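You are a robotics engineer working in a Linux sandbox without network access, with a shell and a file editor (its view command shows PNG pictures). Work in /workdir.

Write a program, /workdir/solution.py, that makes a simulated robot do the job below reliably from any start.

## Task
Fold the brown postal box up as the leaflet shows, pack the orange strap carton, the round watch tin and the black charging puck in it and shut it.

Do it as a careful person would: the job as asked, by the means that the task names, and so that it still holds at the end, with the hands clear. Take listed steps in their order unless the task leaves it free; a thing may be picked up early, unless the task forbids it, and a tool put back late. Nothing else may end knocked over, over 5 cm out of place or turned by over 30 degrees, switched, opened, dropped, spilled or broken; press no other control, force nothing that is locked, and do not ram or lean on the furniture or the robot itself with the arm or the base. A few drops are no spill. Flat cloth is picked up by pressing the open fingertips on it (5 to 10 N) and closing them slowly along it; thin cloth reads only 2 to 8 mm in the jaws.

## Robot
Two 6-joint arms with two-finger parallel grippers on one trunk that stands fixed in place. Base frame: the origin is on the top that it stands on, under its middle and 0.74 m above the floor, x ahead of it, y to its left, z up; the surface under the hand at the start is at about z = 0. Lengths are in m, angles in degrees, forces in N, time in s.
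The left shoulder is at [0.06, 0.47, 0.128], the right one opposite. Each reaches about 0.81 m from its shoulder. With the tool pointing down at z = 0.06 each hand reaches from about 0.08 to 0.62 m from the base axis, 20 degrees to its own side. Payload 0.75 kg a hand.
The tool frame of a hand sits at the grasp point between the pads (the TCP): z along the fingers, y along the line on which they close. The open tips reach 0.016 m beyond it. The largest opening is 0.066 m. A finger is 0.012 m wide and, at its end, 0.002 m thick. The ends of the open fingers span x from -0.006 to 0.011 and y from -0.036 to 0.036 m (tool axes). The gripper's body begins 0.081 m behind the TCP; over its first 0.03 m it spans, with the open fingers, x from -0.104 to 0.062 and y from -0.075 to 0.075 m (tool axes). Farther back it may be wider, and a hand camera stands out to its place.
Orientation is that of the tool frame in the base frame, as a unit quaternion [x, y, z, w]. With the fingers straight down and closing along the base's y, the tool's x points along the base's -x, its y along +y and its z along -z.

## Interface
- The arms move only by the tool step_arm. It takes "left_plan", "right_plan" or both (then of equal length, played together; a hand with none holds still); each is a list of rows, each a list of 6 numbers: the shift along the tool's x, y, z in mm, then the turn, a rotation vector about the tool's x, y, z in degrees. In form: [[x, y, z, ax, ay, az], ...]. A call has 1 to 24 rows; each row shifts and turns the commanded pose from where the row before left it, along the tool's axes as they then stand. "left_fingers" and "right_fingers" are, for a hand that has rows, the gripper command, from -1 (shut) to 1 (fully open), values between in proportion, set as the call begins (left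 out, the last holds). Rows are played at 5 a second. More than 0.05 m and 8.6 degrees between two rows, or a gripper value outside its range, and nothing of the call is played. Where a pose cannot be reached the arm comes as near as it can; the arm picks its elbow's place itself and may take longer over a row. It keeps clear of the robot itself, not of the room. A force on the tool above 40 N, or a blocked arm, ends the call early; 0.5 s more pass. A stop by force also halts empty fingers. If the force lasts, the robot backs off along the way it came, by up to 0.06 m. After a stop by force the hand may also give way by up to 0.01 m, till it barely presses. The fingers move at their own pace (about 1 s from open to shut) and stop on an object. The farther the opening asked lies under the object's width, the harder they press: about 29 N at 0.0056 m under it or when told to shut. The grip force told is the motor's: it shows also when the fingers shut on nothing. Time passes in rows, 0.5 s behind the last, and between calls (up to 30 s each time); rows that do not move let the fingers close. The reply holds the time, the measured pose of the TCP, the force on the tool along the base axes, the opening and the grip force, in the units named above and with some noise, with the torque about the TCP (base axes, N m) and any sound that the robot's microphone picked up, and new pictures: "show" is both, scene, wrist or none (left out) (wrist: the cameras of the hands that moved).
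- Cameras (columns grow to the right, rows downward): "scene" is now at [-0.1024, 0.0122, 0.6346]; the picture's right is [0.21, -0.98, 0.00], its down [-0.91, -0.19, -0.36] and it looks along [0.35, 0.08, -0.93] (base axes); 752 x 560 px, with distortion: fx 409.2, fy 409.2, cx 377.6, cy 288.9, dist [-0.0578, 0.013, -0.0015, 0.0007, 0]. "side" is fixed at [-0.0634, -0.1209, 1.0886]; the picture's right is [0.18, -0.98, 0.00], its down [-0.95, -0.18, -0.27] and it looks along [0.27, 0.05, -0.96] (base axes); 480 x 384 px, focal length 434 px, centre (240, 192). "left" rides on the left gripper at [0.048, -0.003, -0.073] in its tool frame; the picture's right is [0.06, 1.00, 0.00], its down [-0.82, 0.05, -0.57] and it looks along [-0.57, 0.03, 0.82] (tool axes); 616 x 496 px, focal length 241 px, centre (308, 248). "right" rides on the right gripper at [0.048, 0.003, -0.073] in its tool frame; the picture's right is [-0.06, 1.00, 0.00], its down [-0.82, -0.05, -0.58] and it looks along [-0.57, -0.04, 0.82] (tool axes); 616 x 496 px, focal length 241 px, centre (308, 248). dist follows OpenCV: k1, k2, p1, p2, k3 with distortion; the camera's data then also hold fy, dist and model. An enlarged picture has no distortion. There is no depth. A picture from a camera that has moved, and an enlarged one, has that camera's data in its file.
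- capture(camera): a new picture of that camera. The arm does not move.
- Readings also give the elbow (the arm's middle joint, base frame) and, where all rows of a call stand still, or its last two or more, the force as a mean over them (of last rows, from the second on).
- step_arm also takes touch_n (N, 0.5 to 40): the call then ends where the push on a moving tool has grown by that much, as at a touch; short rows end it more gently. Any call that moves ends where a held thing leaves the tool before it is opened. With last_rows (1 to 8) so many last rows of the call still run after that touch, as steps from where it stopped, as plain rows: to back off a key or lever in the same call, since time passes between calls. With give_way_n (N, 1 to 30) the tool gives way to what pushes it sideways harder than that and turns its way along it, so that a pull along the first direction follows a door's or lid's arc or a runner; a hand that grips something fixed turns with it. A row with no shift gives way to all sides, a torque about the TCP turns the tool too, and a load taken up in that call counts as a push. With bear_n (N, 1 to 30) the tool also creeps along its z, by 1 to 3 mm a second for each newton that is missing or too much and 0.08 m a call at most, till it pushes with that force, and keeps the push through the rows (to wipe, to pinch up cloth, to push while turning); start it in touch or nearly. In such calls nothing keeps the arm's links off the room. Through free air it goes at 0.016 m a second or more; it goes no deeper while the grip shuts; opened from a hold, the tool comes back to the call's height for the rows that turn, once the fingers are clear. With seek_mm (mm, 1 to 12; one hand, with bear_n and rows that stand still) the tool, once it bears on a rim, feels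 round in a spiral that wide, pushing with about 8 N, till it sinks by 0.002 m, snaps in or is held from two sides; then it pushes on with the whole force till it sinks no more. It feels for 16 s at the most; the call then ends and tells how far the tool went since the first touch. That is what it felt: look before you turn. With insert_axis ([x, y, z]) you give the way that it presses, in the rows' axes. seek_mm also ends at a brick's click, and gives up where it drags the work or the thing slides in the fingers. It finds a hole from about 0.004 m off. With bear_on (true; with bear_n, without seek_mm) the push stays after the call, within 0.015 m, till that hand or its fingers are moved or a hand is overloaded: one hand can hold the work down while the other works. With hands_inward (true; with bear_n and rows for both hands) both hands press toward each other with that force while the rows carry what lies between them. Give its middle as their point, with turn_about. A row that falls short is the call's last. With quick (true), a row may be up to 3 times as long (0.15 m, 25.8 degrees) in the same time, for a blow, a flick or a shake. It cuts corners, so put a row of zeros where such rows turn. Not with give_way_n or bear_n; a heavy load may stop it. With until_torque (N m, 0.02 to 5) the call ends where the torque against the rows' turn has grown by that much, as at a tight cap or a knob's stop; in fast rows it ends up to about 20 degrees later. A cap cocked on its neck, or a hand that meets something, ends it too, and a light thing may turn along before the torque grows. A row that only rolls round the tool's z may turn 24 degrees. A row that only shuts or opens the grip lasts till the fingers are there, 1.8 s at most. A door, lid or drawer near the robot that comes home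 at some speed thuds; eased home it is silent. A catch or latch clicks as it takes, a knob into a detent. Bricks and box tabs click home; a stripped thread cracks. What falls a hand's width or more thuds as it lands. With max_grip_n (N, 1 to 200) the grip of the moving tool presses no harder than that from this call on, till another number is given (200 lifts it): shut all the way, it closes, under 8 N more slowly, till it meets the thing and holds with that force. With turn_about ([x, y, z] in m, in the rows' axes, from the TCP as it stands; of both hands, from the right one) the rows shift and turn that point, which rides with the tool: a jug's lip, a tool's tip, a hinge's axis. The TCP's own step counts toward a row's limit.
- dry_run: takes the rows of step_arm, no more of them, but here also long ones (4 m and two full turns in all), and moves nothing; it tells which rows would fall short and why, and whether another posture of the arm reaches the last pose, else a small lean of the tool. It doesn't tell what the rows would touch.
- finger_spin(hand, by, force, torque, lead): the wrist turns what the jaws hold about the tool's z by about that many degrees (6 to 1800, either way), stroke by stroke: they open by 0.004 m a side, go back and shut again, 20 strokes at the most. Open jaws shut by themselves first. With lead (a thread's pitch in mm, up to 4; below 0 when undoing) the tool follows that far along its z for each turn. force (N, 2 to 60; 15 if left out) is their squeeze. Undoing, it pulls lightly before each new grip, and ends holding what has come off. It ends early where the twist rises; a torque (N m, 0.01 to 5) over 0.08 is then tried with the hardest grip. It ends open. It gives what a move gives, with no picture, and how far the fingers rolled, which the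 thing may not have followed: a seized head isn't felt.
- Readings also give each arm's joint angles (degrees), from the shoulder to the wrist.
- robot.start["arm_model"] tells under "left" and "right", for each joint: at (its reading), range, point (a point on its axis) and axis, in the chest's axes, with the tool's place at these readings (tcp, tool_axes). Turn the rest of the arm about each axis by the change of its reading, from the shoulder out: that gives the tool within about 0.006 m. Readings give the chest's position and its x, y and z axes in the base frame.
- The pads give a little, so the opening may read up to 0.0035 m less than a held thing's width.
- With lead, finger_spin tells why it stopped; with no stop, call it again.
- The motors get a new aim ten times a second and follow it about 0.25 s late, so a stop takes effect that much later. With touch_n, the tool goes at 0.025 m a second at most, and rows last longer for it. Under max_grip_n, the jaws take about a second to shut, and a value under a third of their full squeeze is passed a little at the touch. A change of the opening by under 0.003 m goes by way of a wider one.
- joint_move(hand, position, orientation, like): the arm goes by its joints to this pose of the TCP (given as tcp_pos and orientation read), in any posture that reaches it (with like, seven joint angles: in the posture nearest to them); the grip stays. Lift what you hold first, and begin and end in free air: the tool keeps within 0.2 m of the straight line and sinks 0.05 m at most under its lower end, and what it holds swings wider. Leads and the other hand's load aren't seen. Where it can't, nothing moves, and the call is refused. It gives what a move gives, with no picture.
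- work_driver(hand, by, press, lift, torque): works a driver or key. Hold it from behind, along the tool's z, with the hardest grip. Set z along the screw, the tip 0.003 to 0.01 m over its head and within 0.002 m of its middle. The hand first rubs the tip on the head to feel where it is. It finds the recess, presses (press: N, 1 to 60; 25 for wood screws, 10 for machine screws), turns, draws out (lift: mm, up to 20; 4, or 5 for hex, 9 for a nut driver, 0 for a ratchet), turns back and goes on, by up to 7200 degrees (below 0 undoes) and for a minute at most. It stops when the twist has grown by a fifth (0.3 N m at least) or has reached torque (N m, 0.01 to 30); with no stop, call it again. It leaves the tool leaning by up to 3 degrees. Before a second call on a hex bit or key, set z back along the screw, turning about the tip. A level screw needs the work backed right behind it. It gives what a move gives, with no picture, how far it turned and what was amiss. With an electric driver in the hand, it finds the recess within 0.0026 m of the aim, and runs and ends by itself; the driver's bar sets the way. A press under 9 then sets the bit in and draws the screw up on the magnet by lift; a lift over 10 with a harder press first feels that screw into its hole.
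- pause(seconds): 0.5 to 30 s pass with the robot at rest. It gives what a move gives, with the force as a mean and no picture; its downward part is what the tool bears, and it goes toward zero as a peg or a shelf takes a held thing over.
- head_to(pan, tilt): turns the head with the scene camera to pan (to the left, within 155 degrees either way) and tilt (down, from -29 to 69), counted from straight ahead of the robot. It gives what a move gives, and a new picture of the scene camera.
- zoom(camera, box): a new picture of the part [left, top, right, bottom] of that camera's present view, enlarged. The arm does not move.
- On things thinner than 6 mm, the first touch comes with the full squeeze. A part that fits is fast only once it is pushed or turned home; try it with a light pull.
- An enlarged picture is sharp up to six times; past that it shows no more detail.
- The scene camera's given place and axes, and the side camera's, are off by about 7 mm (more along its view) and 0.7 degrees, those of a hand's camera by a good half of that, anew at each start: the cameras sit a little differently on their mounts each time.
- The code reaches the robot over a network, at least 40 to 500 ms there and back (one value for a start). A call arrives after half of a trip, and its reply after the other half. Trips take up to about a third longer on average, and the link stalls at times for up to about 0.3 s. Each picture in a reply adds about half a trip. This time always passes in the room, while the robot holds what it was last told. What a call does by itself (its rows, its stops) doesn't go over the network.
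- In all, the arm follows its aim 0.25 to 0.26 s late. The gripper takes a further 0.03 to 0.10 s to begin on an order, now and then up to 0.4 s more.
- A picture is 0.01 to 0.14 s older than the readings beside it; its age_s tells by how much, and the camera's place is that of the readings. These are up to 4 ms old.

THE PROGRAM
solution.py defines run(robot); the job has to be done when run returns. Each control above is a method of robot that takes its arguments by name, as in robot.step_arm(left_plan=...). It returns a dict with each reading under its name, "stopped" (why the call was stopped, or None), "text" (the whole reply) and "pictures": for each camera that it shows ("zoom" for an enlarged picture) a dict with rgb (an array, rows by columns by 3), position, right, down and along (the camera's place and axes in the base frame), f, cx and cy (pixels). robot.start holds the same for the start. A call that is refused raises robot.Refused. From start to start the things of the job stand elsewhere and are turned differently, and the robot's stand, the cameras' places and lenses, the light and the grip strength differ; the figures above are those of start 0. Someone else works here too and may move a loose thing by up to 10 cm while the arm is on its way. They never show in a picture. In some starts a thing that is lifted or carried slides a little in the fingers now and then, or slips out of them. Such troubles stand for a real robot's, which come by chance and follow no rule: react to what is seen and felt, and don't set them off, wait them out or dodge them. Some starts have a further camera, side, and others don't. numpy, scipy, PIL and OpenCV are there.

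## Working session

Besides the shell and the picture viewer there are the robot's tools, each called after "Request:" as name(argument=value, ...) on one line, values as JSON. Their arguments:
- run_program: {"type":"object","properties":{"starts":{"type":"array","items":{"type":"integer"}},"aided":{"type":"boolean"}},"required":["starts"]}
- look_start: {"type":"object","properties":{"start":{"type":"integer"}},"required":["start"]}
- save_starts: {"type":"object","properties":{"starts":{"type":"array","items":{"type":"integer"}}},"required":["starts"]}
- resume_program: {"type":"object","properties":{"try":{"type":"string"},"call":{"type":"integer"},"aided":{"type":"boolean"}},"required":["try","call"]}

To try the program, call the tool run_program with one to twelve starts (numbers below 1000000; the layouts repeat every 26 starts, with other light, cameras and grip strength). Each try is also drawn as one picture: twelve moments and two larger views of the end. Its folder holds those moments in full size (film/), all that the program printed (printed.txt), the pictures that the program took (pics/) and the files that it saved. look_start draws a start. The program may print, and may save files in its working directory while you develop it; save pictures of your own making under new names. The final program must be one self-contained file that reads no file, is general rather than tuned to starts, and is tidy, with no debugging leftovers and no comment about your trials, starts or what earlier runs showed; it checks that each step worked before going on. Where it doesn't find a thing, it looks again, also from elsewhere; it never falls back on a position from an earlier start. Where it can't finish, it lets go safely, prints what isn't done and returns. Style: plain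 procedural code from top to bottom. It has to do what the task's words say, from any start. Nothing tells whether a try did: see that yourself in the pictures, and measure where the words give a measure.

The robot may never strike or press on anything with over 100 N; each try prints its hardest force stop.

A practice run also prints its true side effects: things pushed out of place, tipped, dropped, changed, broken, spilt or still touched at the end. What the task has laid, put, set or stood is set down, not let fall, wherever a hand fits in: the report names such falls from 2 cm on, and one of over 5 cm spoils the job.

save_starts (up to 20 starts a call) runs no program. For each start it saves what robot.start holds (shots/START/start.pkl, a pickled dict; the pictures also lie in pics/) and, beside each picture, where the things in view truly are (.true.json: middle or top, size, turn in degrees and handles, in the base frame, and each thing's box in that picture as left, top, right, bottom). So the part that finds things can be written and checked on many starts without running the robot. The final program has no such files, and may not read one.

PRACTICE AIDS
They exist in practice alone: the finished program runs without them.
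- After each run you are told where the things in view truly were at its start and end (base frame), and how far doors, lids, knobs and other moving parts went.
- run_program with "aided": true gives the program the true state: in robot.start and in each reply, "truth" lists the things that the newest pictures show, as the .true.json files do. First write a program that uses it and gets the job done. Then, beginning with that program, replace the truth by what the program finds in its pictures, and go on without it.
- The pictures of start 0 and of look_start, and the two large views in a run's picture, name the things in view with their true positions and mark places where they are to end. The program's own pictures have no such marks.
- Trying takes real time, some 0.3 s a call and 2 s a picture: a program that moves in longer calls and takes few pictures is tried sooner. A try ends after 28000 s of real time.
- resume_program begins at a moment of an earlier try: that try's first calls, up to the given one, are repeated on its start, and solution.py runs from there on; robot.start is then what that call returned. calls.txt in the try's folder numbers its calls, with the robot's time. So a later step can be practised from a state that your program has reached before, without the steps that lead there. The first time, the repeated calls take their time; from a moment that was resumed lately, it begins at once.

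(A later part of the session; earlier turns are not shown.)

View /tmp/a.png

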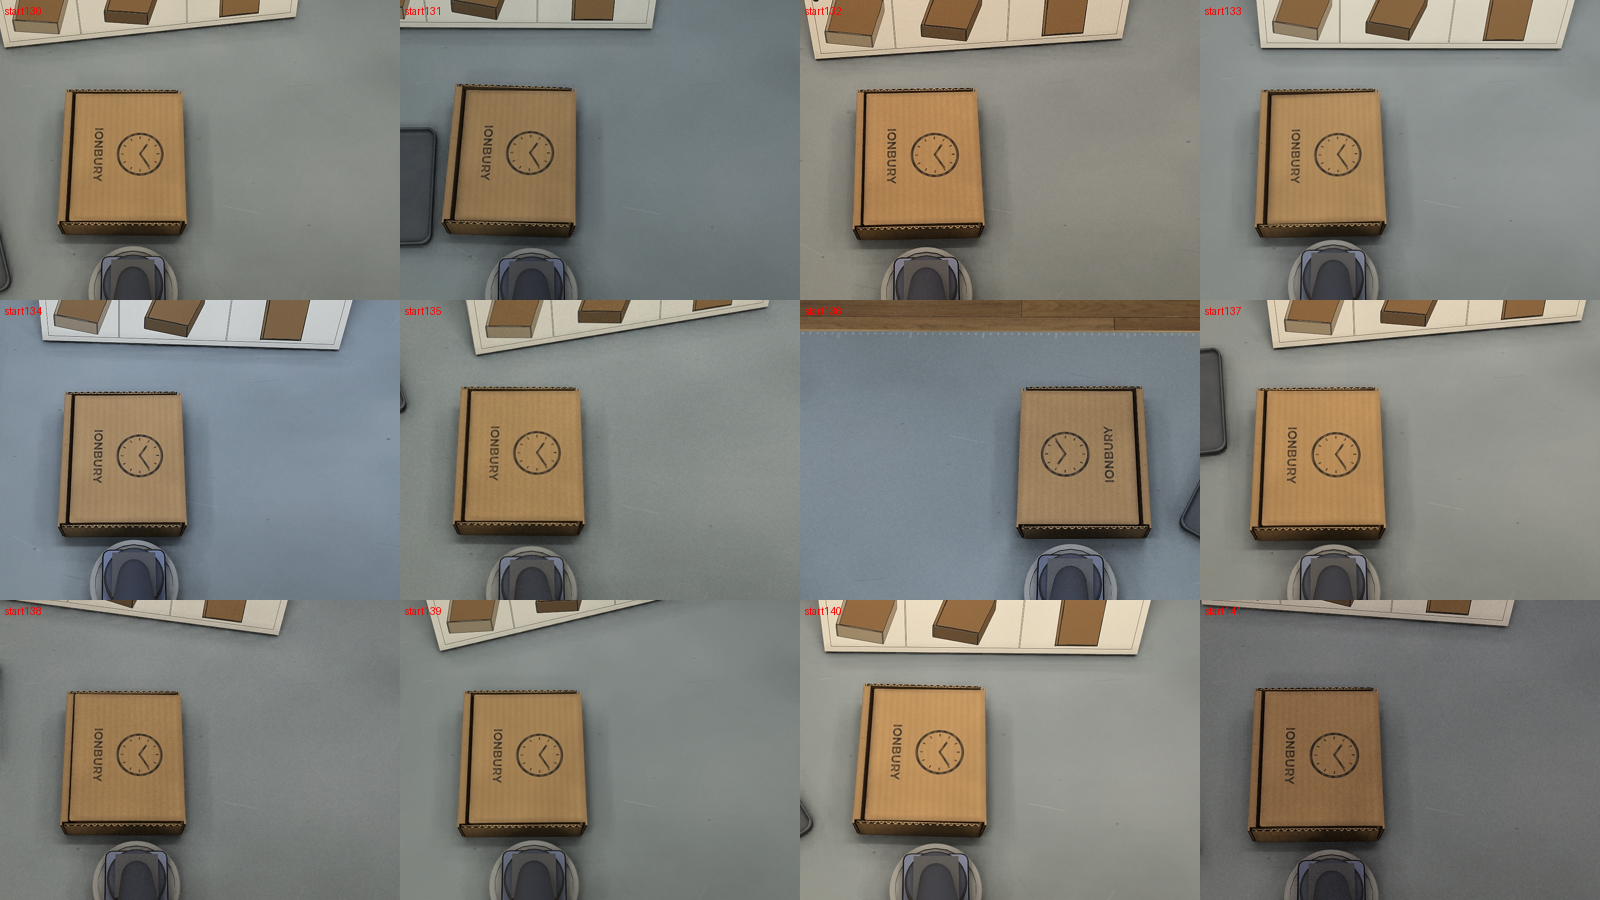

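View /workdir/runs/074_start136/film.png

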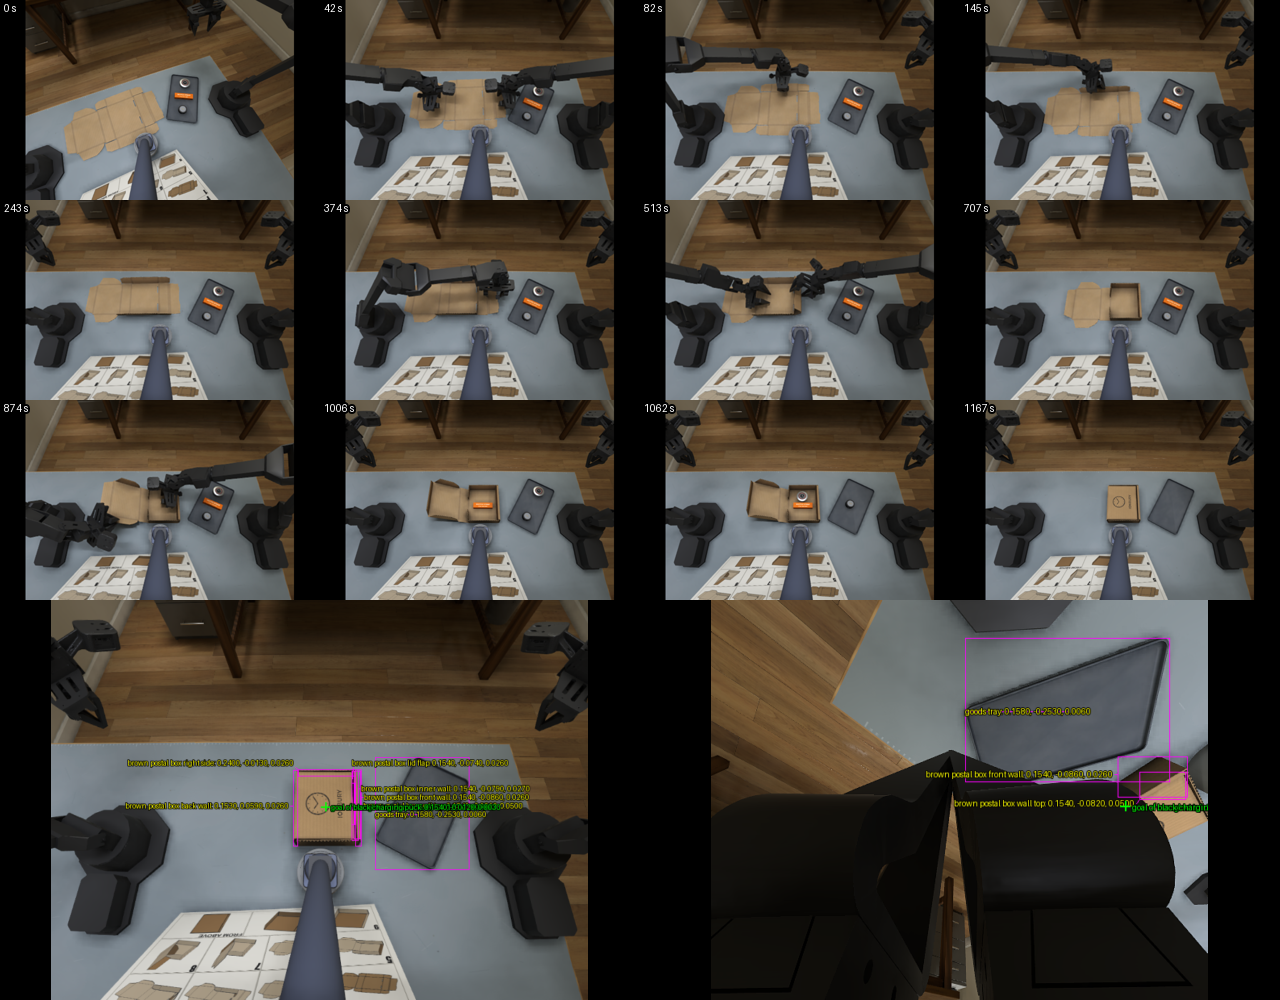

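Request:
run_program(starts=[142,143,144,145,146,147,148,149,150,151,152,153])

```text
start 142: the program ran to its end; ended at 1119 s after 488 calls; force stops 0; side effects: none; picture: runs/075_start142/film.png
truly, at the start (base frame, m): brown postal box middle [0.156, -0.047, 0.002], turned 177.0 degrees; orange strap carton middle [0.115, 0.276, 0.013], turned -77.0 degrees; brown postal box inside top [0.155, -0.049, 0.003], turned 177.0 degrees; round watch tin middle [0.19, 0.289, 0.014], turned -80.0 degrees; black charging puck middle [0.044, 0.264, 0.013], turned -80.0 degrees; brown postal box left lid wing middle [0.244, -0.242, 0.002], turned to 0.0 degrees (shut 90.0, open 0.0); brown postal box lid flap middle [0.139, -0.319, 0.002], turned to 0.0 degrees (shut 90.0, open 0.0); goods tray middle [0.115, 0.276, 0.006], turned -80.0 degrees; brown postal box lid middle [0.144, -0.233, 0.002], turned to 0.0 degrees (shut 90.0, open 0.0); brown postal box left back ear middle [0.26, -0.149, 0.002], turned to 0.0 degrees (shut 90.0, open 0.0)
truly, at the end (base frame, m): brown postal box middle [0.151, 0.013, 0.002], turned 179.0 degrees; orange strap carton middle [0.146, 0.014, 0.012], turned -91.0 degrees; brown postal box inside top [0.151, 0.011, 0.003], turned 179.0 degrees; round watch tin middle [0.193, 0.009, 0.013], turned -25.0 degrees; black charging puck middle [0.104, 0.007, 0.012], turned -26.0 degrees; goods tray middle [0.115, 0.276, 0.006], turned -80.0 degrees; brown postal box wall top middle [0.152, 0.082, 0.049], turned to 94.6 degrees (shut 90.0, open 0.0); brown postal box left front ear middle [0.21, 0.081, 0.026], turned to 89.6 degrees (shut 90.0, open 0.0); brown postal box front wall middle [0.152,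 0.085, 0.026], turned to 89.4 degrees (shut 90.0, open 0.0); brown postal box inner wall middle [0.152, 0.078, 0.025], turned to 84.5 degrees (shut 90.0, open 0.0); brown postal box lid flap middle [0.152, 0.073, 0.028], turned to 86.1 degrees (shut 90.0, open 0.0); brown postal box right front ear middle [0.095, 0.082, 0.025], turned to 89.6 degrees (shut 90.0, open 0.0); brown postal box left back ear middle [0.21, -0.056, 0.026], turned to 89.4 degrees (shut 90.0, open 0.0); brown postal box back wall middle [0.15, -0.06, 0.026], turned to 87.4 degrees (shut 90.0, open 0.0); brown postal box right back ear middle [0.091, -0.055, 0.025], turned to 89.4 degrees (shut 90.0, open 0.0); brown postal box left side middle [0.238, 0.012, 0.026], turned to 89.7 degrees (shut 90.0, open 0.0)
truly, parts that move: brown postal box left lid wing turns from 90 (shut) to 0 (open) degrees: 0 at the start, 0 to 150.9 on the way, 89.3 at the end; brown postal box lid flap turns from 90 (shut) to 0 (open) degrees: 0 at the start, -44 to 118.2 on the way, 86.1 at the end; brown postal box lid turns from 90 (shut) to 0 (open) degrees: 0 at the start, -9 to 93.6 on the way, 93.6 at the end; brown postal box left back ear turns from 90 (shut) to 0 (open) degrees: 0 at the start, -5.4 to 147 on the way, 89.4 at the end; brown postal box right lid wing turns from 90 (shut) to 0 (open) degrees: 0 at the start, -0.2 to 150 on the way, 88.8 at the end; brown postal box back wall turns from 90 (shut) to 0 (open) degrees: -0 at the start, -2.5 to 90.6 on the way, 87.4 at the end; brown postal box inner wall turns from 90 (shut) to 0 (open) degrees: 0 at the start, -0.5 to 101.3 on the way, 84.5 at the end; brown postal box right back ear turns from 90 (shut) to 0 (open) degrees: 0 at the start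, -4 to 147.1 on the way, 89.4 at the end
The box is folded, packed and shut.

start 143: the program ran to its end; ended at 1195 s after 526 calls; force stops 0; side effects: none; picture: runs/075_start143/film.png
truly, at the start (base frame, m): brown postal box middle [0.183, -0.071, 0.002], turned 157.0 degrees; orange strap carton middle [0.164, 0.262, 0.013], turned 138.0 degrees; brown postal box inside top [0.182, -0.072, 0.003], turned 157.0 degrees; round watch tin middle [0.11, 0.208, 0.014], turned 135.0 degrees; black charging puck middle [0.215, 0.313, 0.013], turned 135.0 degrees; goods tray middle [0.164, 0.262, 0.006], turned 135.0 degrees; brown postal box left lid wing middle [0.199, -0.284, 0.002], turned to 0.0 degrees (shut 90.0, open 0.0); brown postal box left back ear middle [0.246, -0.202, 0.002], turned to 0.0 degrees (shut 90.0, open 0.0); brown postal box inner wall middle [0.242, 0.067, 0.002], turned to 0.0 degrees (shut 90.0, open 0.0); postal box leaflet middle [0.461, 0.019, 0.133], turned -98.0 degrees; brown postal box wall top middle [0.232, 0.042, 0.002], turned to -0.0 degrees (shut 90.0, open 0.0); brown postal box lid flap middle [0.074, -0.321, 0.002], turned to 0.0 degrees (shut 90.0, open 0.0); brown postal box front wall middle [0.221, 0.017, 0.002], turned to -0.0 degrees (shut 90.0, open 0.0); brown postal box lid middle [0.108, -0.242, 0.002], turned to 0.0 degrees (shut 90.0, open 0.0); brown postal box right front ear middle [0.12, 0.063, 0.002], turned to -0.0 degrees (shut 90.0, open 0.0); brown postal box left side middle [0.284, -0.115, 0.002], turned to 0.0 degrees (shut 90.0, open 0.0)
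truly, at the end (base frame, m): brown postal box middle [0.152, 0.015, 0.002], turned -179.0 degrees; orange strap carton middle [0.146, 0.016, 0.012], turned 91.0 degrees; brown postal box inside top [0.152, 0.013, 0.003], turned -179.0 degrees; round watch tin middle [0.193, 0.009, 0.013], turned -169.0 degrees; black charging puck middle [0.103, 0.009, 0.012], turned -170.0 degrees; goods tray middle [0.164, 0.262, 0.006], turned 135.0 degrees; brown postal box wall top middle [0.152, 0.084, 0.05], turned to 88.5 degrees (shut 90.0, open 0.0); brown postal box left front ear middle [0.209, 0.084, 0.026], turned to 89.6 degrees (shut 90.0, open 0.0); brown postal box front wall middle [0.152, 0.087, 0.026], turned to 89.4 degrees (shut 90.0, open 0.0); brown postal box inner wall middle [0.152, 0.08, 0.026], turned to 90.6 degrees (shut 90.0, open 0.0); brown postal box lid flap middle [0.152, 0.075, 0.028], turned to 86.1 degrees (shut 90.0, open 0.0); brown postal box right front ear middle [0.094, 0.083, 0.026], turned to 89.6 degrees (shut 90.0, open 0.0); brown postal box left back ear middle [0.213, -0.053, 0.026], turned to 89.4 degrees (shut 90.0, open 0.0); brown postal box back wall middle [0.153, -0.058, 0.026], turned to 87.4 degrees (shut 90.0, open 0.0); brown postal box right back ear middle [0.093, -0.054, 0.025], turned to 89.4 degrees (shut 90.0, open 0.0); brown postal box left side middle [0.239, 0.016, 0.026], turned to 89.5 degrees (shut 90.0, open 0.0)
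truly, parts that move: brown postal box left lid wing turns from 90 (shut) to 0 (open) degrees: 0 at the start, 0 to 150.8 on the way, 89.4 at the end; brown postal box left back ear turns from 90 (shut) to 0 (open) degrees: 0 at the start, -5.1 to 146.6 on the way, 89.4 at the end; brown postal box inner wall turns from 90 (shut) to 0 (open) degrees: 0 at the start, -0.3 to 108.2 on the way, 90.6 at the end; brown postal box wall top turns from 90 (shut) to 0 (open) degrees: -0 at the start, -0.3 to 95.1 on the way, 88.5 at the end; brown postal box lid flap turns from 90 (shut) to 0 (open) degrees: 0 at the start, -44.9 to 117.6 on the way, 86.1 at the end; brown postal box front wall turns from 90 (shut) to 0 (open) degrees: -0 at the start, -0.4 to 91.1 on the way, 89.4 at the end; brown postal box lid turns from 90 (shut) to 0 (open) degrees: 0 at the start, -8.5 to 93.6 on the way, 93.6 at the end; brown postal box right front ear turns from 90 (shut) to 0 (open) degrees: -0 at the start, -3.9 to 147.9 on the way, 89.6 at the end
The box is folded, packed and shut.

start 144: the program ran to its end; ended at 1071 s after 500 calls; force stops 0; side effects: none; picture: runs/075_start144/film.png
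truly, at the start (base frame, m): brown postal box middle [0.169, -0.034, 0.002], turned -161.0 degrees; orange strap carton middle [0.24, 0.313, 0.013], turned 104.0 degrees; brown postal box inside top [0.169, -0.035, 0.003], turned -161.0 degrees; round watch tin middle [0.165, 0.299, 0.014], turned 101.0 degrees; black charging puck middle [0.31, 0.326, 0.013], turned 101.0 degrees; goods tray middle [0.24, 0.313, 0.006], turned 101.0 degrees; brown postal box lid flap middle [0.255, -0.292, 0.002], turned to 0.0 degrees (shut 90.0, open 0.0); brown postal box left lid wing middle [0.324, -0.181, 0.002], turned to 0.0 degrees (shut 90.0, open 0.0); brown postal box left front ear middle [0.242, 0.094, 0.002], turned to -0.0 degrees (shut 90.0, open 0.0); brown postal box lid middle [0.228, -0.21, 0.002], turned to 0.0 degrees (shut 90.0, open 0.0); brown postal box inner wall middle [0.121, 0.109, 0.002], turned to 0.0 degrees (shut 90.0, open 0.0); brown postal box right lid wing middle [0.134, -0.245, 0.002], turned to 0.0 degrees (shut 90.0, open 0.0); brown postal box wall top middle [0.129, 0.083, 0.002], turned to -0.0 degrees (shut 90.0, open 0.0); brown postal box front wall middle [0.138, 0.057, 0.002], turned to -0.0 degrees (shut 90.0, open 0.0); brown postal box left side middle [0.273, 0.002, 0.002], turned to 0.0 degrees (shut 90.0, open 0.0); brown postal box left back ear middle [0.304, -0.089, 0.002], turned to 0.0 degrees (shut 90.0, open 0.0)
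truly, at the end (base frame, m): brown postal box middle [0.15, 0.017, 0.002], turned -179.0 degrees; orange strap carton middle [0.143, 0.017, 0.012], turned 91.0 degrees; brown postal box inside top [0.15, 0.015, 0.003], turned -179.0 degrees; round watch tin middle [0.193, 0.013, 0.013], turned 156.0 degrees; black charging puck middle [0.102, 0.011, 0.012], turned 156.0 degrees; goods tray middle [0.24, 0.313, 0.006], turned 101.0 degrees; brown postal box wall top middle [0.149, 0.086, 0.05], turned to 82.4 degrees (shut 90.0, open 0.0); brown postal box left front ear middle [0.206, 0.086, 0.026], turned to 89.6 degrees (shut 90.0, open 0.0); brown postal box front wall middle [0.149, 0.089, 0.026], turned to 89.4 degrees (shut 90.0, open 0.0); brown postal box inner wall middle [0.149, 0.082, 0.027], turned to 96.7 degrees (shut 90.0, open 0.0); brown postal box lid flap middle [0.149, 0.077, 0.029], turned to 87.0 degrees (shut 90.0, open 0.0); brown postal box right front ear middle [0.091, 0.085, 0.026], turned to 89.6 degrees (shut 90.0, open 0.0); brown postal box left back ear middle [0.21, -0.051, 0.026], turned to 89.4 degrees (shut 90.0, open 0.0); brown postal box back wall middle [0.151, -0.056, 0.026], turned to 87.8 degrees (shut 90.0, open 0.0); brown postal box right back ear middle [0.091, -0.052, 0.026], turned to 89.4 degrees (shut 90.0, open 0.0); brown postal box left side middle [0.236, 0.018, 0.026], turned to 89.3 degrees (shut 90.0, open 0.0)
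truly, parts that move: brown postal box lid flap turns from 90 (shut) to 0 (open) degrees: 0 at the start, -46.5 to 118.6 on the way, 87 at the end; brown postal box left lid wing turns from 90 (shut) to 0 (open) degrees: 0 at the start, 0 to 152.4 on the way, 90 at the end; brown postal box left front ear turns from 90 (shut) to 0 (open) degrees: -0 at the start, -5.6 to 147 on the way, 89.6 at the end; brown postal box lid turns from 90 (shut) to 0 (open) degrees: 0 at the start, -6.1 to 92.8 on the way, 92.8 at the end; brown postal box inner wall turns from 90 (shut) to 0 (open) degrees: 0 at the start, -0.3 to 105.5 on the way, 96.7 at the end; brown postal box right lid wing turns from 90 (shut) to 0 (open) degrees: 0 at the start, 0 to 151.7 on the way, 89.7 at the end; brown postal box wall top turns from 90 (shut) to 0 (open) degrees: -0 at the start, -0.3 to 90.7 on the way, 82.4 at the end; brown postal box front wall turns from 90 (shut) to 0 (open) degrees: -0 at the start, -0.3 to 90.6 on the way, 89.4 at the end
The box is folded, packed and shut.

start 145: the program ran to its end; ended at 1187 s after 502 calls; force stops 0; side effects: none; picture: runs/075_start145/film.png
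truly, at the start (base frame, m): brown postal box middle [0.177, -0.102, 0.002], turned 146.0 degrees; orange strap carton middle [0.172, 0.243, 0.013], turned -97.0 degrees; brown postal box inside top [0.177, -0.104, 0.003], turned 146.0 degrees; round watch tin middle [0.247, 0.23, 0.014], turned -100.0 degrees; black charging puck middle [0.101, 0.254, 0.013], turned -100.0 degrees; brown postal box inner wall middle [0.261, 0.023, 0.002], turned to 0.0 degrees (shut 90.0, open 0.0); brown postal box wall top middle [0.246, 0.0, 0.002], turned to -0.0 degrees (shut 90.0, open 0.0); brown postal box front wall middle [0.23, -0.022, 0.002], turned to -0.0 degrees (shut 90.0, open 0.0); brown postal box left front ear middle [0.323, -0.082, 0.002], turned to -0.0 degrees (shut 90.0, open 0.0); postal box leaflet middle [0.483, -0.093, 0.133], turned -99.0 degrees; brown postal box left side middle [0.27, -0.164, 0.002], turned to 0.0 degrees (shut 90.0, open 0.0); brown postal box right front ear middle [0.139, 0.04, 0.002], turned to -0.0 degrees (shut 90.0, open 0.0); goods tray middle [0.172, 0.243, 0.006], turned -100.0 degrees; brown postal box right side middle [0.085, -0.041, 0.002], turned to 0.0 degrees (shut 90.0, open 0.0); brown postal box back wall middle [0.124, -0.182, 0.002], turned to -0.0 degrees (shut 90.0, open 0.0); brown postal box left back ear middle [0.217, -0.243, 0.002], turned to 0.0 degrees (shut 90.0, open 0.0)
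truly, at the end (base frame, m): brown postal box middle [0.157, 0.017, 0.002], turned -179.0 degrees; orange strap carton middle [0.15, 0.015, 0.012], turned -89.0 degrees; brown postal box inside top [0.157, 0.015, 0.003], turned -179.0 degrees; round watch tin middle [0.197, 0.011, 0.013], turned -49.0 degrees; black charging puck middle [0.111, 0.011, 0.012], turned -44.0 degrees; goods tray middle [0.172, 0.243, 0.006], turned -100.0 degrees; brown postal box wall top middle [0.155, 0.085, 0.05], turned to 90.4 degrees (shut 90.0, open 0.0); brown postal box left front ear middle [0.213, 0.086, 0.026], turned to 89.6 degrees (shut 90.0, open 0.0); brown postal box front wall middle [0.155, 0.089, 0.026], turned to 89.4 degrees (shut 90.0, open 0.0); brown postal box inner wall middle [0.155, 0.082, 0.026], turned to 88.7 degrees (shut 90.0, open 0.0); brown postal box lid flap middle [0.155, 0.077, 0.024], turned to 84.8 degrees (shut 90.0, open 0.0); brown postal box right front ear middle [0.098, 0.084, 0.026], turned to 89.6 degrees (shut 90.0, open 0.0); brown postal box left back ear middle [0.218, -0.05, 0.026], turned to 89.4 degrees (shut 90.0, open 0.0); brown postal box back wall middle [0.158, -0.056, 0.026], turned to 87.5 degrees (shut 90.0, open 0.0); postal box leaflet middle [0.483, -0.093, 0.133], turned -99.0 degrees; brown postal box right back ear middle [0.098, -0.053, 0.026], turned to 89.4 degrees (shut 90.0, open 0.0)
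truly, parts that move: brown postal box inner wall turns from 90 (shut) to 0 (open) degrees: 0 at the start, -0.1 to 109.1 on the way, 88.7 at the end; brown postal box wall top turns from 90 (shut) to 0 (open) degrees: -0 at the start, -0.4 to 92.9 on the way, 90.4 at the end; brown postal box front wall turns from 90 (shut) to 0 (open) degrees: -0 at the start, -0.3 to 90.8 on the way, 89.4 at the end; brown postal box left front ear turns from 90 (shut) to 0 (open) degrees: -0 at the start, -5 to 147.4 on the way, 89.6 at the end; brown postal box left side turns from 90 (shut) to 0 (open) degrees: 0 at the start, 0 to 138.1 on the way, 89.6 at the end; brown postal box right front ear turns from 90 (shut) to 0 (open) degrees: -0 at the start, -3.9 to 147.6 on the way, 89.6 at the end; brown postal box right side turns from 90 (shut) to 0 (open) degrees: 0 at the start, 0 to 137.4 on the way, 89.9 at the end; brown postal box back wall turns from 90 (shut) to 0 (open) degrees: -0 at the start, -0.9 to 90.5 on the way, 87.5 at the end
The box is folded, packed and shut.

start 146: the program ran to its end; ended at 1148 s after 502 calls; force stops 0; side effects: none; picture: runs/075_start146/film.png
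truly, at the start (base frame, m): brown postal box middle [0.211, -0.019, 0.002], turned 165.0 degrees; orange strap carton middle [0.063, 0.259, 0.013], turned 11.0 degrees; brown postal box inside top [0.211, -0.021, 0.003], turned 165.0 degrees; round watch tin middle [0.052, 0.334, 0.014], turned 8.0 degrees; black charging puck middle [0.074, 0.188, 0.013], turned 8.0 degrees; brown postal box left lid wing middle [0.259, -0.228, 0.002], turned to 0.0 degrees (shut 90.0, open 0.0); brown postal box lid flap middle [0.141, -0.282, 0.002], turned to 0.0 degrees (shut 90.0, open 0.0); brown postal box inner wall middle [0.25, 0.126, 0.002], turned to 0.0 degrees (shut 90.0, open 0.0); goods tray middle [0.063, 0.259, 0.006], turned 8.0 degrees; brown postal box wall top middle [0.243, 0.1, 0.002], turned to -0.0 degrees (shut 90.0, open 0.0); brown postal box left back ear middle [0.293, -0.139, 0.002], turned to 0.0 degrees (shut 90.0, open 0.0); brown postal box lid middle [0.163, -0.199, 0.002], turned to 0.0 degrees (shut 90.0, open 0.0); brown postal box front wall middle [0.236, 0.074, 0.002], turned to -0.0 degrees (shut 90.0, open 0.0); brown postal box right front ear middle [0.13, 0.104, 0.002], turned to -0.0 degrees (shut 90.0, open 0.0); brown postal box left front ear middle [0.343, 0.047, 0.002], turned to -0.0 degrees (shut 90.0, open 0.0)
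truly, at the end (base frame, m): brown postal box middle [0.148, 0.02, 0.002], turned 180.0 degrees; orange strap carton middle [0.144, 0.02, 0.012], turned -89.0 degrees; brown postal box inside top [0.148, 0.018, 0.003], turned 180.0 degrees; round watch tin middle [0.191, 0.015, 0.013], turned 85.0 degrees; black charging puck middle [0.101, 0.014, 0.012], turned 78.0 degrees; goods tray middle [0.063, 0.259, 0.006], turned 8.0 degrees; brown postal box wall top middle [0.148, 0.088, 0.05], turned to 86.3 degrees (shut 90.0, open 0.0); brown postal box left front ear middle [0.205, 0.088, 0.026], turned to 89.6 degrees (shut 90.0, open 0.0); brown postal box front wall middle [0.148, 0.092, 0.026], turned to 89.4 degrees (shut 90.0, open 0.0); brown postal box inner wall middle [0.148, 0.084, 0.026], turned to 92.8 degrees (shut 90.0, open 0.0); brown postal box lid flap middle [0.148, 0.081, 0.025], turned to 87.9 degrees (shut 90.0, open 0.0); brown postal box right front ear middle [0.09, 0.088, 0.026], turned to 89.6 degrees (shut 90.0, open 0.0); brown postal box left back ear middle [0.208, -0.049, 0.026], turned to 89.6 degrees (shut 90.0, open 0.0); brown postal box back wall middle [0.148, -0.052, 0.026], turned to 90.0 degrees (shut 90.0, open 0.0); brown postal box right back ear middle [0.088, -0.049, 0.026], turned to 89.6 degrees (shut 90.0, open 0.0); brown postal box left side middle [0.235, 0.02, 0.026], turned to 89.4 degrees (shut 90.0, open 0.0)
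truly, parts that move: brown postal box left lid wing turns from 90 (shut) to 0 (open) degrees: 0 at the start, 0 to 151.4 on the way, 89.7 at the end; brown postal box lid flap turns from 90 (shut) to 0 (open) degrees: 0 at the start, -45.9 to 119.1 on the way, 87.9 at the end; brown postal box inner wall turns from 90 (shut) to 0 (open) degrees: 0 at the start, -0.4 to 110.5 on the way, 92.8 at the end; brown postal box wall top turns from 90 (shut) to 0 (open) degrees: -0 at the start, -0.3 to 88.2 on the way, 86.3 at the end; brown postal box left back ear turns from 90 (shut) to 0 (open) degrees: 0 at the start, -6.5 to 147.3 on the way, 89.6 at the end; brown postal box lid turns from 90 (shut) to 0 (open) degrees: 0 at the start, -7 to 92.3 on the way, 92.3 at the end; brown postal box front wall turns from 90 (shut) to 0 (open) degrees: -0 at the start, -0.2 to 90.5 on the way, 89.4 at the end; brown postal box right front ear turns from 90 (shut) to 0 (open) degrees: -0 at the start, -4.8 to 148.1 on the way, 89.6 at the end
Packing the charging puck again: the charging puck has been moved
The box is folded, packed and shut.

start 147: the program ran to its end; ended at 1043 s after 480 calls; force stops 0; side effects: none; picture: runs/075_start147/film.png
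truly, at the start (base frame, m): brown postal box middle [0.164, -0.075, 0.002], turned 172.0 degrees; orange strap carton middle [0.293, 0.273, 0.013], turned -98.0 degrees; brown postal box inside top [0.164, -0.076, 0.003], turned 172.0 degrees; round watch tin middle [0.367, 0.258, 0.014], turned -101.0 degrees; black charging puck middle [0.222, 0.287, 0.013], turned -101.0 degrees; goods tray middle [0.293, 0.273, 0.006], turned -101.0 degrees; brown postal box left lid wing middle [0.238, -0.276, 0.002], turned to 0.0 degrees (shut 90.0, open 0.0); brown postal box lid flap middle [0.128, -0.345, 0.002], turned to 0.0 degrees (shut 90.0, open 0.0); postal box leaflet middle [0.442, -0.125, 0.133], turned -95.0 degrees; brown postal box left back ear middle [0.261, -0.184, 0.002], turned to 0.0 degrees (shut 90.0, open 0.0); brown postal box lid middle [0.139, -0.259, 0.002], turned to 0.0 degrees (shut 90.0, open 0.0); brown postal box back wall middle [0.151, -0.17, 0.002], turned to -0.0 degrees (shut 90.0, open 0.0); brown postal box left side middle [0.274, -0.089, 0.002], turned to 0.0 degrees (shut 90.0, open 0.0)
truly, at the end (base frame, m): brown postal box middle [0.15, 0.024, 0.002], turned 177.0 degrees; orange strap carton middle [0.144, 0.023, 0.012], turned -93.0 degrees; brown postal box inside top [0.15, 0.022, 0.003], turned 177.0 degrees; round watch tin middle [0.187, 0.017, 0.013], turned -53.0 degrees; black charging puck middle [0.101, 0.02, 0.012], turned -49.0 degrees; goods tray middle [0.293, 0.273, 0.006], turned -101.0 degrees; brown postal box wall top middle [0.153, 0.092, 0.049], turned to 94.8 degrees (shut 90.0, open 0.0); brown postal box left front ear middle [0.21, 0.089, 0.026], turned to 89.6 degrees (shut 90.0, open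 0.0); brown postal box front wall middle [0.153, 0.095, 0.026], turned to 89.4 degrees (shut 90.0, open 0.0); postal box leaflet middle [0.442, -0.125, 0.133], turned -95.0 degrees; brown postal box inner wall middle [0.153, 0.088, 0.025], turned to 84.3 degrees (shut 90.0, open 0.0); brown postal box lid flap middle [0.153, 0.084, 0.026], turned to 85.4 degrees (shut 90.0, open 0.0); brown postal box right front ear middle [0.096, 0.095, 0.025], turned to 89.6 degrees (shut 90.0, open 0.0); brown postal box left back ear middle [0.206, -0.047, 0.026], turned to 89.4 degrees (shut 90.0, open 0.0); brown postal box back wall middle [0.146, -0.049, 0.026], turned to 87.5 degrees (shut 90.0, open 0.0); brown postal box lid middle [0.149, 0.017, 0.047], turned to 94.3 degrees (shut 90.0, open 0.0)
truly, parts that move: brown postal box left lid wing turns from 90 (shut) to 0 (open) degrees: 0 at the start, 0 to 149.3 on the way, 88.3 at the end; brown postal box lid flap turns from 90 (shut) to 0 (open) degrees: 0 at the start, -46.5 to 119.2 on the way, 85.4 at the end; brown postal box left back ear turns from 90 (shut) to 0 (open) degrees: 0 at the start, -5.4 to 145.8 on the way, 89.4 at the end; brown postal box lid turns from 90 (shut) to 0 (open) degrees: 0 at the start, -11.5 to 94.3 on the way, 94.3 at the end; brown postal box back wall turns from 90 (shut) to 0 (open) degrees: -0 at the start, -2.2 to 90.7 on the way, 87.5 at the end; brown postal box left side turns from 90 (shut) to 0 (open) degrees: 0 at the start, 0 to 138.3 on the way, 89.8 at the end; brown postal box right lid wing turns from 90 (shut) to 0 (open) degrees: 0 at the start, 0 to 152 on the way, 89.8 at the end; brown postal box right back ear turns from 90 (shut) to 0 (open) degrees: 0 at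 the start, -5.9 to 147.2 on the way, 89.4 at the end
The box is folded, packed and shut.

start 148: the program ran to its end; ended at 1211 s after 489 calls; force stops 0; side effects: none; picture: runs/075_start148/film.png
truly, at the start (base frame, m): brown postal box middle [0.157, -0.11, 0.002], turned -170.0 degrees; orange strap carton middle [0.134, 0.251, 0.013], turned -66.0 degrees; brown postal box inside top [0.157, -0.112, 0.003], turned -170.0 degrees; round watch tin middle [0.205, 0.278, 0.014], turned -69.0 degrees; black charging puck middle [0.067, 0.225, 0.013], turned -69.0 degrees; brown postal box lid flap middle [0.205, -0.378, 0.002], turned to 0.0 degrees (shut 90.0, open 0.0); brown postal box left lid wing middle [0.289, -0.279, 0.002], turned to 0.0 degrees (shut 90.0, open 0.0); goods tray middle [0.134, 0.251, 0.006], turned -69.0 degrees; brown postal box lid middle [0.19, -0.294, 0.002], turned to 0.0 degrees (shut 90.0, open 0.0); brown postal box left back ear middle [0.282, -0.184, 0.002], turned to 0.0 degrees (shut 90.0, open 0.0); brown postal box right lid wing middle [0.092, -0.314, 0.002], turned to 0.0 degrees (shut 90.0, open 0.0); brown postal box back wall middle [0.174, -0.204, 0.002], turned to -0.0 degrees (shut 90.0, open 0.0); postal box leaflet middle [0.464, -0.079, 0.133], turned -106.0 degrees; brown postal box left front ear middle [0.248, 0.005, 0.002], turned to -0.0 degrees (shut 90.0, open 0.0); brown postal box inner wall middle [0.13, 0.037, 0.002], turned to 0.0 degrees (shut 90.0, open 0.0); brown postal box wall top middle [0.135, 0.011, 0.002], turned to -0.0 degrees (shut 90.0, open 0.0)
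truly, at the end (base frame, m): brown postal box middle [0.151, 0.016, 0.002], turned 180.0 degrees; orange strap carton middle [0.146, 0.017, 0.012], turned -90.0 degrees; brown postal box inside top [0.151, 0.014, 0.003], turned 180.0 degrees; round watch tin middle [0.191, 0.01, 0.013], turned -11.0 degrees; black charging puck middle [0.107, 0.01, 0.012], turned -15.0 degrees; goods tray middle [0.134, 0.251, 0.006], turned -69.0 degrees; brown postal box wall top middle [0.152, 0.084, 0.05], turned to 88.7 degrees (shut 90.0, open 0.0); brown postal box left front ear middle [0.209, 0.084, 0.026], turned to 89.6 degrees (shut 90.0, open 0.0); brown postal box front wall middle [0.152, 0.088, 0.026], turned to 89.4 degrees (shut 90.0, open 0.0); brown postal box inner wall middle [0.152, 0.081, 0.026], turned to 90.4 degrees (shut 90.0, open 0.0); brown postal box lid flap middle [0.152, 0.077, 0.027], turned to 87.3 degrees (shut 90.0, open 0.0); brown postal box right front ear middle [0.094, 0.084, 0.026], turned to 89.6 degrees (shut 90.0, open 0.0); brown postal box left back ear middle [0.211, -0.053, 0.026], turned to 89.5 degrees (shut 90.0, open 0.0); brown postal box back wall middle [0.151, -0.056, 0.026], turned to 88.6 degrees (shut 90.0, open 0.0); brown postal box right back ear middle [0.092, -0.052, 0.025], turned to 89.5 degrees (shut 90.0, open 0.0); postal box leaflet middle [0.466, -0.077, 0.133], turned -105.0 degrees
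truly, parts that move: brown postal box lid flap turns from 90 (shut) to 0 (open) degrees: 0 at the start, -46 to 119.6 on the way, 87.3 at the end; brown postal box left lid wing turns from 90 (shut) to 0 (open) degrees: 0 at the start, 0 to 153.3 on the way, 91 at the end; brown postal box lid turns from 90 (shut) to 0 (open) degrees: 0 at the start, -10.3 to 92.6 on the way, 92.6 at the end; brown postal box left back ear turns from 90 (shut) to 0 (open) degrees: 0 at the start, -6.4 to 146.9 on the way, 89.5 at the end; brown postal box right lid wing turns from 90 (shut) to 0 (open) degrees: 0 at the start, -0.6 to 149.5 on the way, 88.8 at the end; brown postal box back wall turns from 90 (shut) to 0 (open) degrees: -0 at the start, -1 to 90.6 on the way, 88.6 at the end; brown postal box left front ear turns from 90 (shut) to 0 (open) degrees: -0 at the start, -6.2 to 147.2 on the way, 89.6 at the end; brown postal box inner wall turns from 90 (shut) to 0 (open) degrees: 0 at the start, -0.1 to 103.4 on the way, 90.4 at the end
Letting go to try again: the arm was stopped in row 2 (right hand): the held thing left the tool; the commanded pose is now the measured one
The box is folded, packed and shut.

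start 149: the program ran to its end; ended at 1186 s after 503 calls; force stops 0; side effects: none; picture: runs/075_start149/film.png
truly, at the start (base frame, m): brown postal box middle [0.159, -0.068, 0.002], turned 167.0 degrees; orange strap carton middle [0.206, 0.246, 0.013], turned -4.0 degrees; brown postal box inside top [0.158, -0.069, 0.003], turned 167.0 degrees; round watch tin middle [0.215, 0.322, 0.014], turned -7.0 degrees; black charging puck middle [0.197, 0.175, 0.013], turned -7.0 degrees; brown postal box left lid wing middle [0.213, -0.274, 0.002], turned to 0.0 degrees (shut 90.0, open 0.0); goods tray middle [0.206, 0.246, 0.006], turned -7.0 degrees; brown postal box left back ear middle [0.245, -0.185, 0.002], turned to 0.0 degrees (shut 90.0, open 0.0); brown postal box lid flap middle [0.097, -0.333, 0.002], turned to 0.0 degrees (shut 90.0, open 0.0); brown postal box lid middle [0.117, -0.249, 0.002], turned to 0.0 degrees (shut 90.0, open 0.0); brown postal box left side middle [0.266, -0.092, 0.002], turned to 0.0 degrees (shut 90.0, open 0.0)
truly, at the end (base frame, m): brown postal box middle [0.15, 0.014, 0.002], turned -179.0 degrees; orange strap carton middle [0.146, 0.012, 0.012], turned -89.0 degrees; brown postal box inside top [0.15, 0.012, 0.003], turned -179.0 degrees; round watch tin middle [0.192, 0.01, 0.013], turned 48.0 degrees; black charging puck middle [0.103, 0.007, 0.012], turned 49.0 degrees; goods tray middle [0.206, 0.246, 0.006], turned -7.0 degrees; brown postal box wall top middle [0.149, 0.083, 0.05], turned to 88.7 degrees (shut 90.0, open 0.0); brown postal box left front ear middle [0.207, 0.083, 0.026], turned to 89.6 degrees (shut 90.0, open 0.0); brown postal box front wall middle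 [0.149, 0.086, 0.026], turned to 89.4 degrees (shut 90.0, open 0.0); brown postal box inner wall middle [0.149, 0.079, 0.026], turned to 90.4 degrees (shut 90.0, open 0.0); brown postal box lid flap middle [0.149, 0.074, 0.03], turned to 87.5 degrees (shut 90.0, open 0.0); brown postal box right front ear middle [0.092, 0.082, 0.025], turned to 89.6 degrees (shut 90.0, open 0.0); brown postal box left back ear middle [0.211, -0.054, 0.026], turned to 89.4 degrees (shut 90.0, open 0.0); brown postal box back wall middle [0.151, -0.058, 0.026], turned to 87.7 degrees (shut 90.0, open 0.0); brown postal box right back ear middle [0.091, -0.055, 0.025], turned to 89.5 degrees (shut 90.0, open 0.0); brown postal box left side middle [0.237, 0.015, 0.026], turned to 89.1 degrees (shut 90.0, open 0.0)
truly, parts that move: brown postal box left lid wing turns from 90 (shut) to 0 (open) degrees: 0 at the start, 0 to 151.8 on the way, 90.1 at the end; brown postal box left back ear turns from 90 (shut) to 0 (open) degrees: 0 at the start, -5.2 to 146.6 on the way, 89.4 at the end; brown postal box lid flap turns from 90 (shut) to 0 (open) degrees: 0 at the start, -45.6 to 118 on the way, 87.5 at the end; brown postal box lid turns from 90 (shut) to 0 (open) degrees: 0 at the start, -10.2 to 92.1 on the way, 92.1 at the end; brown postal box left side turns from 90 (shut) to 0 (open) degrees: 0 at the start, 0 to 138.1 on the way, 89.1 at the end; brown postal box back wall turns from 90 (shut) to 0 (open) degrees: -0 at the start, -1.3 to 90.5 on the way, 87.7 at the end; brown postal box right lid wing turns from 90 (shut) to 0 (open) degrees: 0 at the start, -0.1 to 148.8 on the way, 88.3 at the end; brown postal box inner wall turns from 90 (shut) to 0 (open) degrees: 0 at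 the start, -0.4 to 108.9 on the way, 90.4 at the end
The box is folded, packed and shut.

start 150: the program ran to its end; ended at 1141 s after 505 calls; force stops 0; side effects: none; picture: runs/075_start150/film.png
truly, at the start (base frame, m): brown postal box middle [0.187, -0.013, 0.002], turned -179.0 degrees; orange strap carton middle [0.147, 0.282, 0.013], turned 74.0 degrees; brown postal box inside top [0.188, -0.015, 0.003], turned -179.0 degrees; round watch tin middle [0.075, 0.307, 0.014], turned 71.0 degrees; black charging puck middle [0.215, 0.259, 0.013], turned 71.0 degrees; brown postal box left side middle [0.298, -0.011, 0.002], turned to 0.0 degrees (shut 90.0, open 0.0); brown postal box left front ear middle [0.297, 0.086, 0.002], turned to -0.0 degrees (shut 90.0, open 0.0); postal box leaflet middle [0.434, -0.097, 0.133], turned -100.0 degrees; brown postal box front wall middle [0.186, 0.083, 0.002], turned to -0.0 degrees (shut 90.0, open 0.0); brown postal box left back ear middle [0.299, -0.107, 0.002], turned to 0.0 degrees (shut 90.0, open 0.0); brown postal box wall top middle [0.186, 0.11, 0.002], turned to -0.0 degrees (shut 90.0, open 0.0); brown postal box inner wall middle [0.185, 0.137, 0.002], turned to 0.0 degrees (shut 90.0, open 0.0); brown postal box back wall middle [0.189, -0.109, 0.002], turned to -0.0 degrees (shut 90.0, open 0.0); brown postal box right side middle [0.077, -0.014, 0.002], turned to 0.0 degrees (shut 90.0, open 0.0); brown postal box left lid wing middle [0.29, -0.201, 0.002], turned to 0.0 degrees (shut 90.0, open 0.0); brown postal box right front ear middle [0.076, 0.083, 0.002], turned to -0.0 degrees (shut 90.0, open 0.0)
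truly, at the end (base frame, m): brown postal box middle [0.149, 0.013, 0.002], turned -180.0 degrees; orange strap carton middle [0.144, 0.014, 0.012], turned 90.0 degrees; brown postal box inside top [0.149, 0.011, 0.003], turned -180.0 degrees; round watch tin middle [0.193, 0.008, 0.013], turned 126.0 degrees; black charging puck middle [0.099, 0.009, 0.012], turned 127.0 degrees; goods tray middle [0.147, 0.282, 0.006], turned 71.0 degrees; brown postal box wall top middle [0.149, 0.081, 0.05], turned to 84.7 degrees (shut 90.0, open 0.0); brown postal box left front ear middle [0.206, 0.082, 0.026], turned to 89.6 degrees (shut 90.0, open 0.0); brown postal box front wall middle [0.149, 0.085, 0.026], turned to 89.4 degrees (shut 90.0, open 0.0); brown postal box inner wall middle [0.149, 0.078, 0.027], turned to 94.4 degrees (shut 90.0, open 0.0); brown postal box lid flap middle [0.149, 0.073, 0.027], turned to 85.8 degrees (shut 90.0, open 0.0); brown postal box right front ear middle [0.092, 0.081, 0.025], turned to 89.6 degrees (shut 90.0, open 0.0); brown postal box left back ear middle [0.209, -0.055, 0.025], turned to 89.4 degrees (shut 90.0, open 0.0); brown postal box back wall middle [0.149, -0.06, 0.026], turned to 87.4 degrees (shut 90.0, open 0.0); postal box leaflet middle [0.446, -0.085, 0.133], turned -97.0 degrees; brown postal box right back ear middle [0.09, -0.056, 0.025], turned to 89.4 degrees (shut 90.0, open 0.0)
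truly, parts that move: brown postal box left side turns from 90 (shut) to 0 (open) degrees: 0 at the start, 0 to 138.5 on the way, 90.1 at the end; brown postal box left front ear turns from 90 (shut) to 0 (open) degrees: -0 at the start, -5.6 to 147.3 on the way, 89.6 at the end; brown postal box front wall turns from 90 (shut) to 0 (open) degrees: -0 at the start, -0.2 to 90.3 on the way, 89.4 at the end; brown postal box left back ear turns from 90 (shut) to 0 (open) degrees: 0 at the start, -5.8 to 146.6 on the way, 89.4 at the end; brown postal box wall top turns from 90 (shut) to 0 (open) degrees: -0 at the start, -0.3 to 90.2 on the way, 84.7 at the end; brown postal box inner wall turns from 90 (shut) to 0 (open) degrees: 0 at the start, -0.3 to 103.4 on the way, 94.4 at the end; brown postal box back wall turns from 90 (shut) to 0 (open) degrees: -0 at the start, -2.4 to 90.5 on the way, 87.4 at the end; brown postal box right side turns from 90 (shut) to 0 (open) degrees: 0 at the start, 0 to 138 on the way, 90.2 at the end
Packing the strap carton again: the strap carton has been moved
The box is folded, packed and shut.

start 151: the program ran to its end; ended at 1120 s after 482 calls; force stops 0; side effects: none; picture: runs/075_start151/film.png
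truly, at the start (base frame, m): brown postal box middle [0.207, -0.096, 0.002], turned -177.0 degrees; orange strap carton middle [0.127, 0.244, 0.013], turned 83.0 degrees; brown postal box inside top [0.207, -0.098, 0.003], turned -177.0 degrees; round watch tin middle [0.053, 0.258, 0.014], turned 80.0 degrees; black charging puck middle [0.198, 0.232, 0.013], turned 80.0 degrees; brown postal box lid flap middle [0.223, -0.368, 0.002], turned to 0.0 degrees (shut 90.0, open 0.0); brown postal box left lid wing middle [0.318, -0.279, 0.002], turned to 0.0 degrees (shut 90.0, open 0.0); brown postal box lid middle [0.218, -0.282, 0.002], turned to 0.0 degrees (shut 90.0, open 0.0); brown postal box left back ear middle [0.323, -0.185, 0.002], turned to 0.0 degrees (shut 90.0, open 0.0); brown postal box right lid wing middle [0.118, -0.291, 0.002], turned to 0.0 degrees (shut 90.0, open 0.0); brown postal box back wall middle [0.212, -0.192, 0.002], turned to -0.0 degrees (shut 90.0, open 0.0); postal box leaflet middle [0.461, -0.103, 0.133], turned -93.0 degrees; goods tray middle [0.127, 0.244, 0.006], turned 80.0 degrees; brown postal box left side middle [0.317, -0.09, 0.002], turned to 0.0 degrees (shut 90.0, open 0.0); brown postal box right back ear middle [0.102, -0.198, 0.002], turned to 0.0 degrees (shut 90.0, open 0.0)
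truly, at the end (base frame, m): brown postal box middle [0.155, 0.013, 0.002], turned -180.0 degrees; orange strap carton middle [0.149, 0.011, 0.012], turned 90.0 degrees; brown postal box inside top [0.155, 0.011, 0.003], turned -180.0 degrees; round watch tin middle [0.198, 0.009, 0.013], turned 135.0 degrees; black charging puck middle [0.107, 0.008, 0.012], turned 135.0 degrees; goods tray middle [0.127, 0.244, 0.006], turned 80.0 degrees; brown postal box wall top middle [0.155, 0.082, 0.05], turned to 86.1 degrees (shut 90.0, open 0.0); brown postal box left front ear middle [0.212, 0.082, 0.025], turned to 89.6 degrees (shut 90.0, open 0.0); brown postal box front wall middle [0.155, 0.085, 0.026], turned to 89.4 degrees (shut 90.0, open 0.0); brown postal box inner wall middle [0.155, 0.078, 0.026], turned to 93.0 degrees (shut 90.0, open 0.0); brown postal box lid flap middle [0.155, 0.073, 0.027], turned to 86.0 degrees (shut 90.0, open 0.0); brown postal box right front ear middle [0.098, 0.081, 0.025], turned to 89.6 degrees (shut 90.0, open 0.0); postal box leaflet middle [0.461, -0.103, 0.133], turned -93.0 degrees; brown postal box left back ear middle [0.215, -0.055, 0.025], turned to 89.4 degrees (shut 90.0, open 0.0); brown postal box back wall middle [0.155, -0.059, 0.026], turned to 87.4 degrees (shut 90.0, open 0.0); brown postal box right back ear middle [0.096, -0.055, 0.025], turned to 89.4 degrees (shut 90.0, open 0.0)
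truly, parts that move: brown postal box lid flap turns from 90 (shut) to 0 (open) degrees: 0 at the start, -46 to 120.5 on the way, 86 at the end; brown postal box left lid wing turns from 90 (shut) to 0 (open) degrees: 0 at the start, 0 to 152.4 on the way, 90.2 at the end; brown postal box lid turns from 90 (shut) to 0 (open) degrees: 0 at the start, -7.3 to 93.6 on the way, 93.6 at the end; brown postal box left back ear turns from 90 (shut) to 0 (open) degrees: 0 at the start, -5.9 to 146.5 on the way, 89.4 at the end; brown postal box right lid wing turns from 90 (shut) to 0 (open) degrees: 0 at the start, 0 to 151 on the way, 89.4 at the end; brown postal box back wall turns from 90 (shut) to 0 (open) degrees: -0 at the start, -1.5 to 90.6 on the way, 87.4 at the end; brown postal box left side turns from 90 (shut) to 0 (open) degrees: 0 at the start, 0 to 138.6 on the way, 90.1 at the end; brown postal box right back ear turns from 90 (shut) to 0 (open) degrees: 0 at the start, -4.1 to 147.1 on the way, 89.4 at the end
The box is folded, packed and shut.

start 152: the program ran to its end; ended at 1169 s after 498 calls; force stops 0; side effects: none; picture: runs/075_start152/film.png
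truly, at the start (base frame, m): brown postal box middle [0.169, -0.034, 0.002], turned 172.0 degrees; orange strap carton middle [0.156, 0.303, 0.013], turned 98.0 degrees; brown postal box inside top [0.169, -0.036, 0.003], turned 172.0 degrees; round watch tin middle [0.08, 0.296, 0.014], turned 95.0 degrees; black charging puck middle [0.228, 0.309, 0.013], turned 95.0 degrees; goods tray middle [0.156, 0.303, 0.006], turned 95.0 degrees; brown postal box left lid wing middle [0.241, -0.236, 0.002], turned to 0.0 degrees (shut 90.0, open 0.0); brown postal box lid flap middle [0.13, -0.303, 0.002], turned to 0.0 degrees (shut 90.0, open 0.0); brown postal box inner wall middle [0.191, 0.115, 0.002], turned to 0.0 degrees (shut 90.0, open 0.0); brown postal box left back ear middle [0.265, -0.144, 0.002], turned to 0.0 degrees (shut 90.0, open 0.0); brown postal box wall top middle [0.187, 0.088, 0.002], turned to -0.0 degrees (shut 90.0, open 0.0); brown postal box lid middle [0.143, -0.218, 0.002], turned to 0.0 degrees (shut 90.0, open 0.0); brown postal box front wall middle [0.183, 0.061, 0.002], turned to -0.0 degrees (shut 90.0, open 0.0); brown postal box left front ear middle [0.293, 0.047, 0.002], turned to -0.0 degrees (shut 90.0, open 0.0)
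truly, at the end (base frame, m): brown postal box middle [0.151, 0.016, 0.002], turned -179.0 degrees; orange strap carton middle [0.146, 0.015, 0.012], turned 92.0 degrees; brown postal box inside top [0.151, 0.014, 0.003], turned -179.0 degrees; round watch tin middle [0.195, 0.01, 0.013], turned 151.0 degrees; black charging puck middle [0.103, 0.008, 0.012], turned 151.0 degrees; goods tray middle [0.156, 0.303, 0.006], turned 95.0 degrees; brown postal box wall top middle [0.15, 0.085, 0.05], turned to 85.1 degrees (shut 90.0, open 0.0); brown postal box left front ear middle [0.207, 0.086, 0.026], turned to 89.6 degrees (shut 90.0, open 0.0); brown postal box front wall middle [0.15, 0.088, 0.026], turned to 89.4 degrees (shut 90.0, open 0.0); brown postal box inner wall middle [0.15, 0.081, 0.026], turned to 94.0 degrees (shut 90.0, open 0.0); brown postal box lid flap middle [0.15, 0.076, 0.032], turned to 87.7 degrees (shut 90.0, open 0.0); brown postal box right front ear middle [0.092, 0.083, 0.026], turned to 89.6 degrees (shut 90.0, open 0.0); brown postal box left back ear middle [0.213, -0.051, 0.026], turned to 89.4 degrees (shut 90.0, open 0.0); brown postal box back wall middle [0.153, -0.057, 0.026], turned to 87.3 degrees (shut 90.0, open 0.0); brown postal box right back ear middle [0.093, -0.054, 0.026], turned to 89.4 degrees (shut 90.0, open 0.0); brown postal box left side middle [0.238, 0.018, 0.026], turned to 89.1 degrees (shut 90.0, open 0.0)
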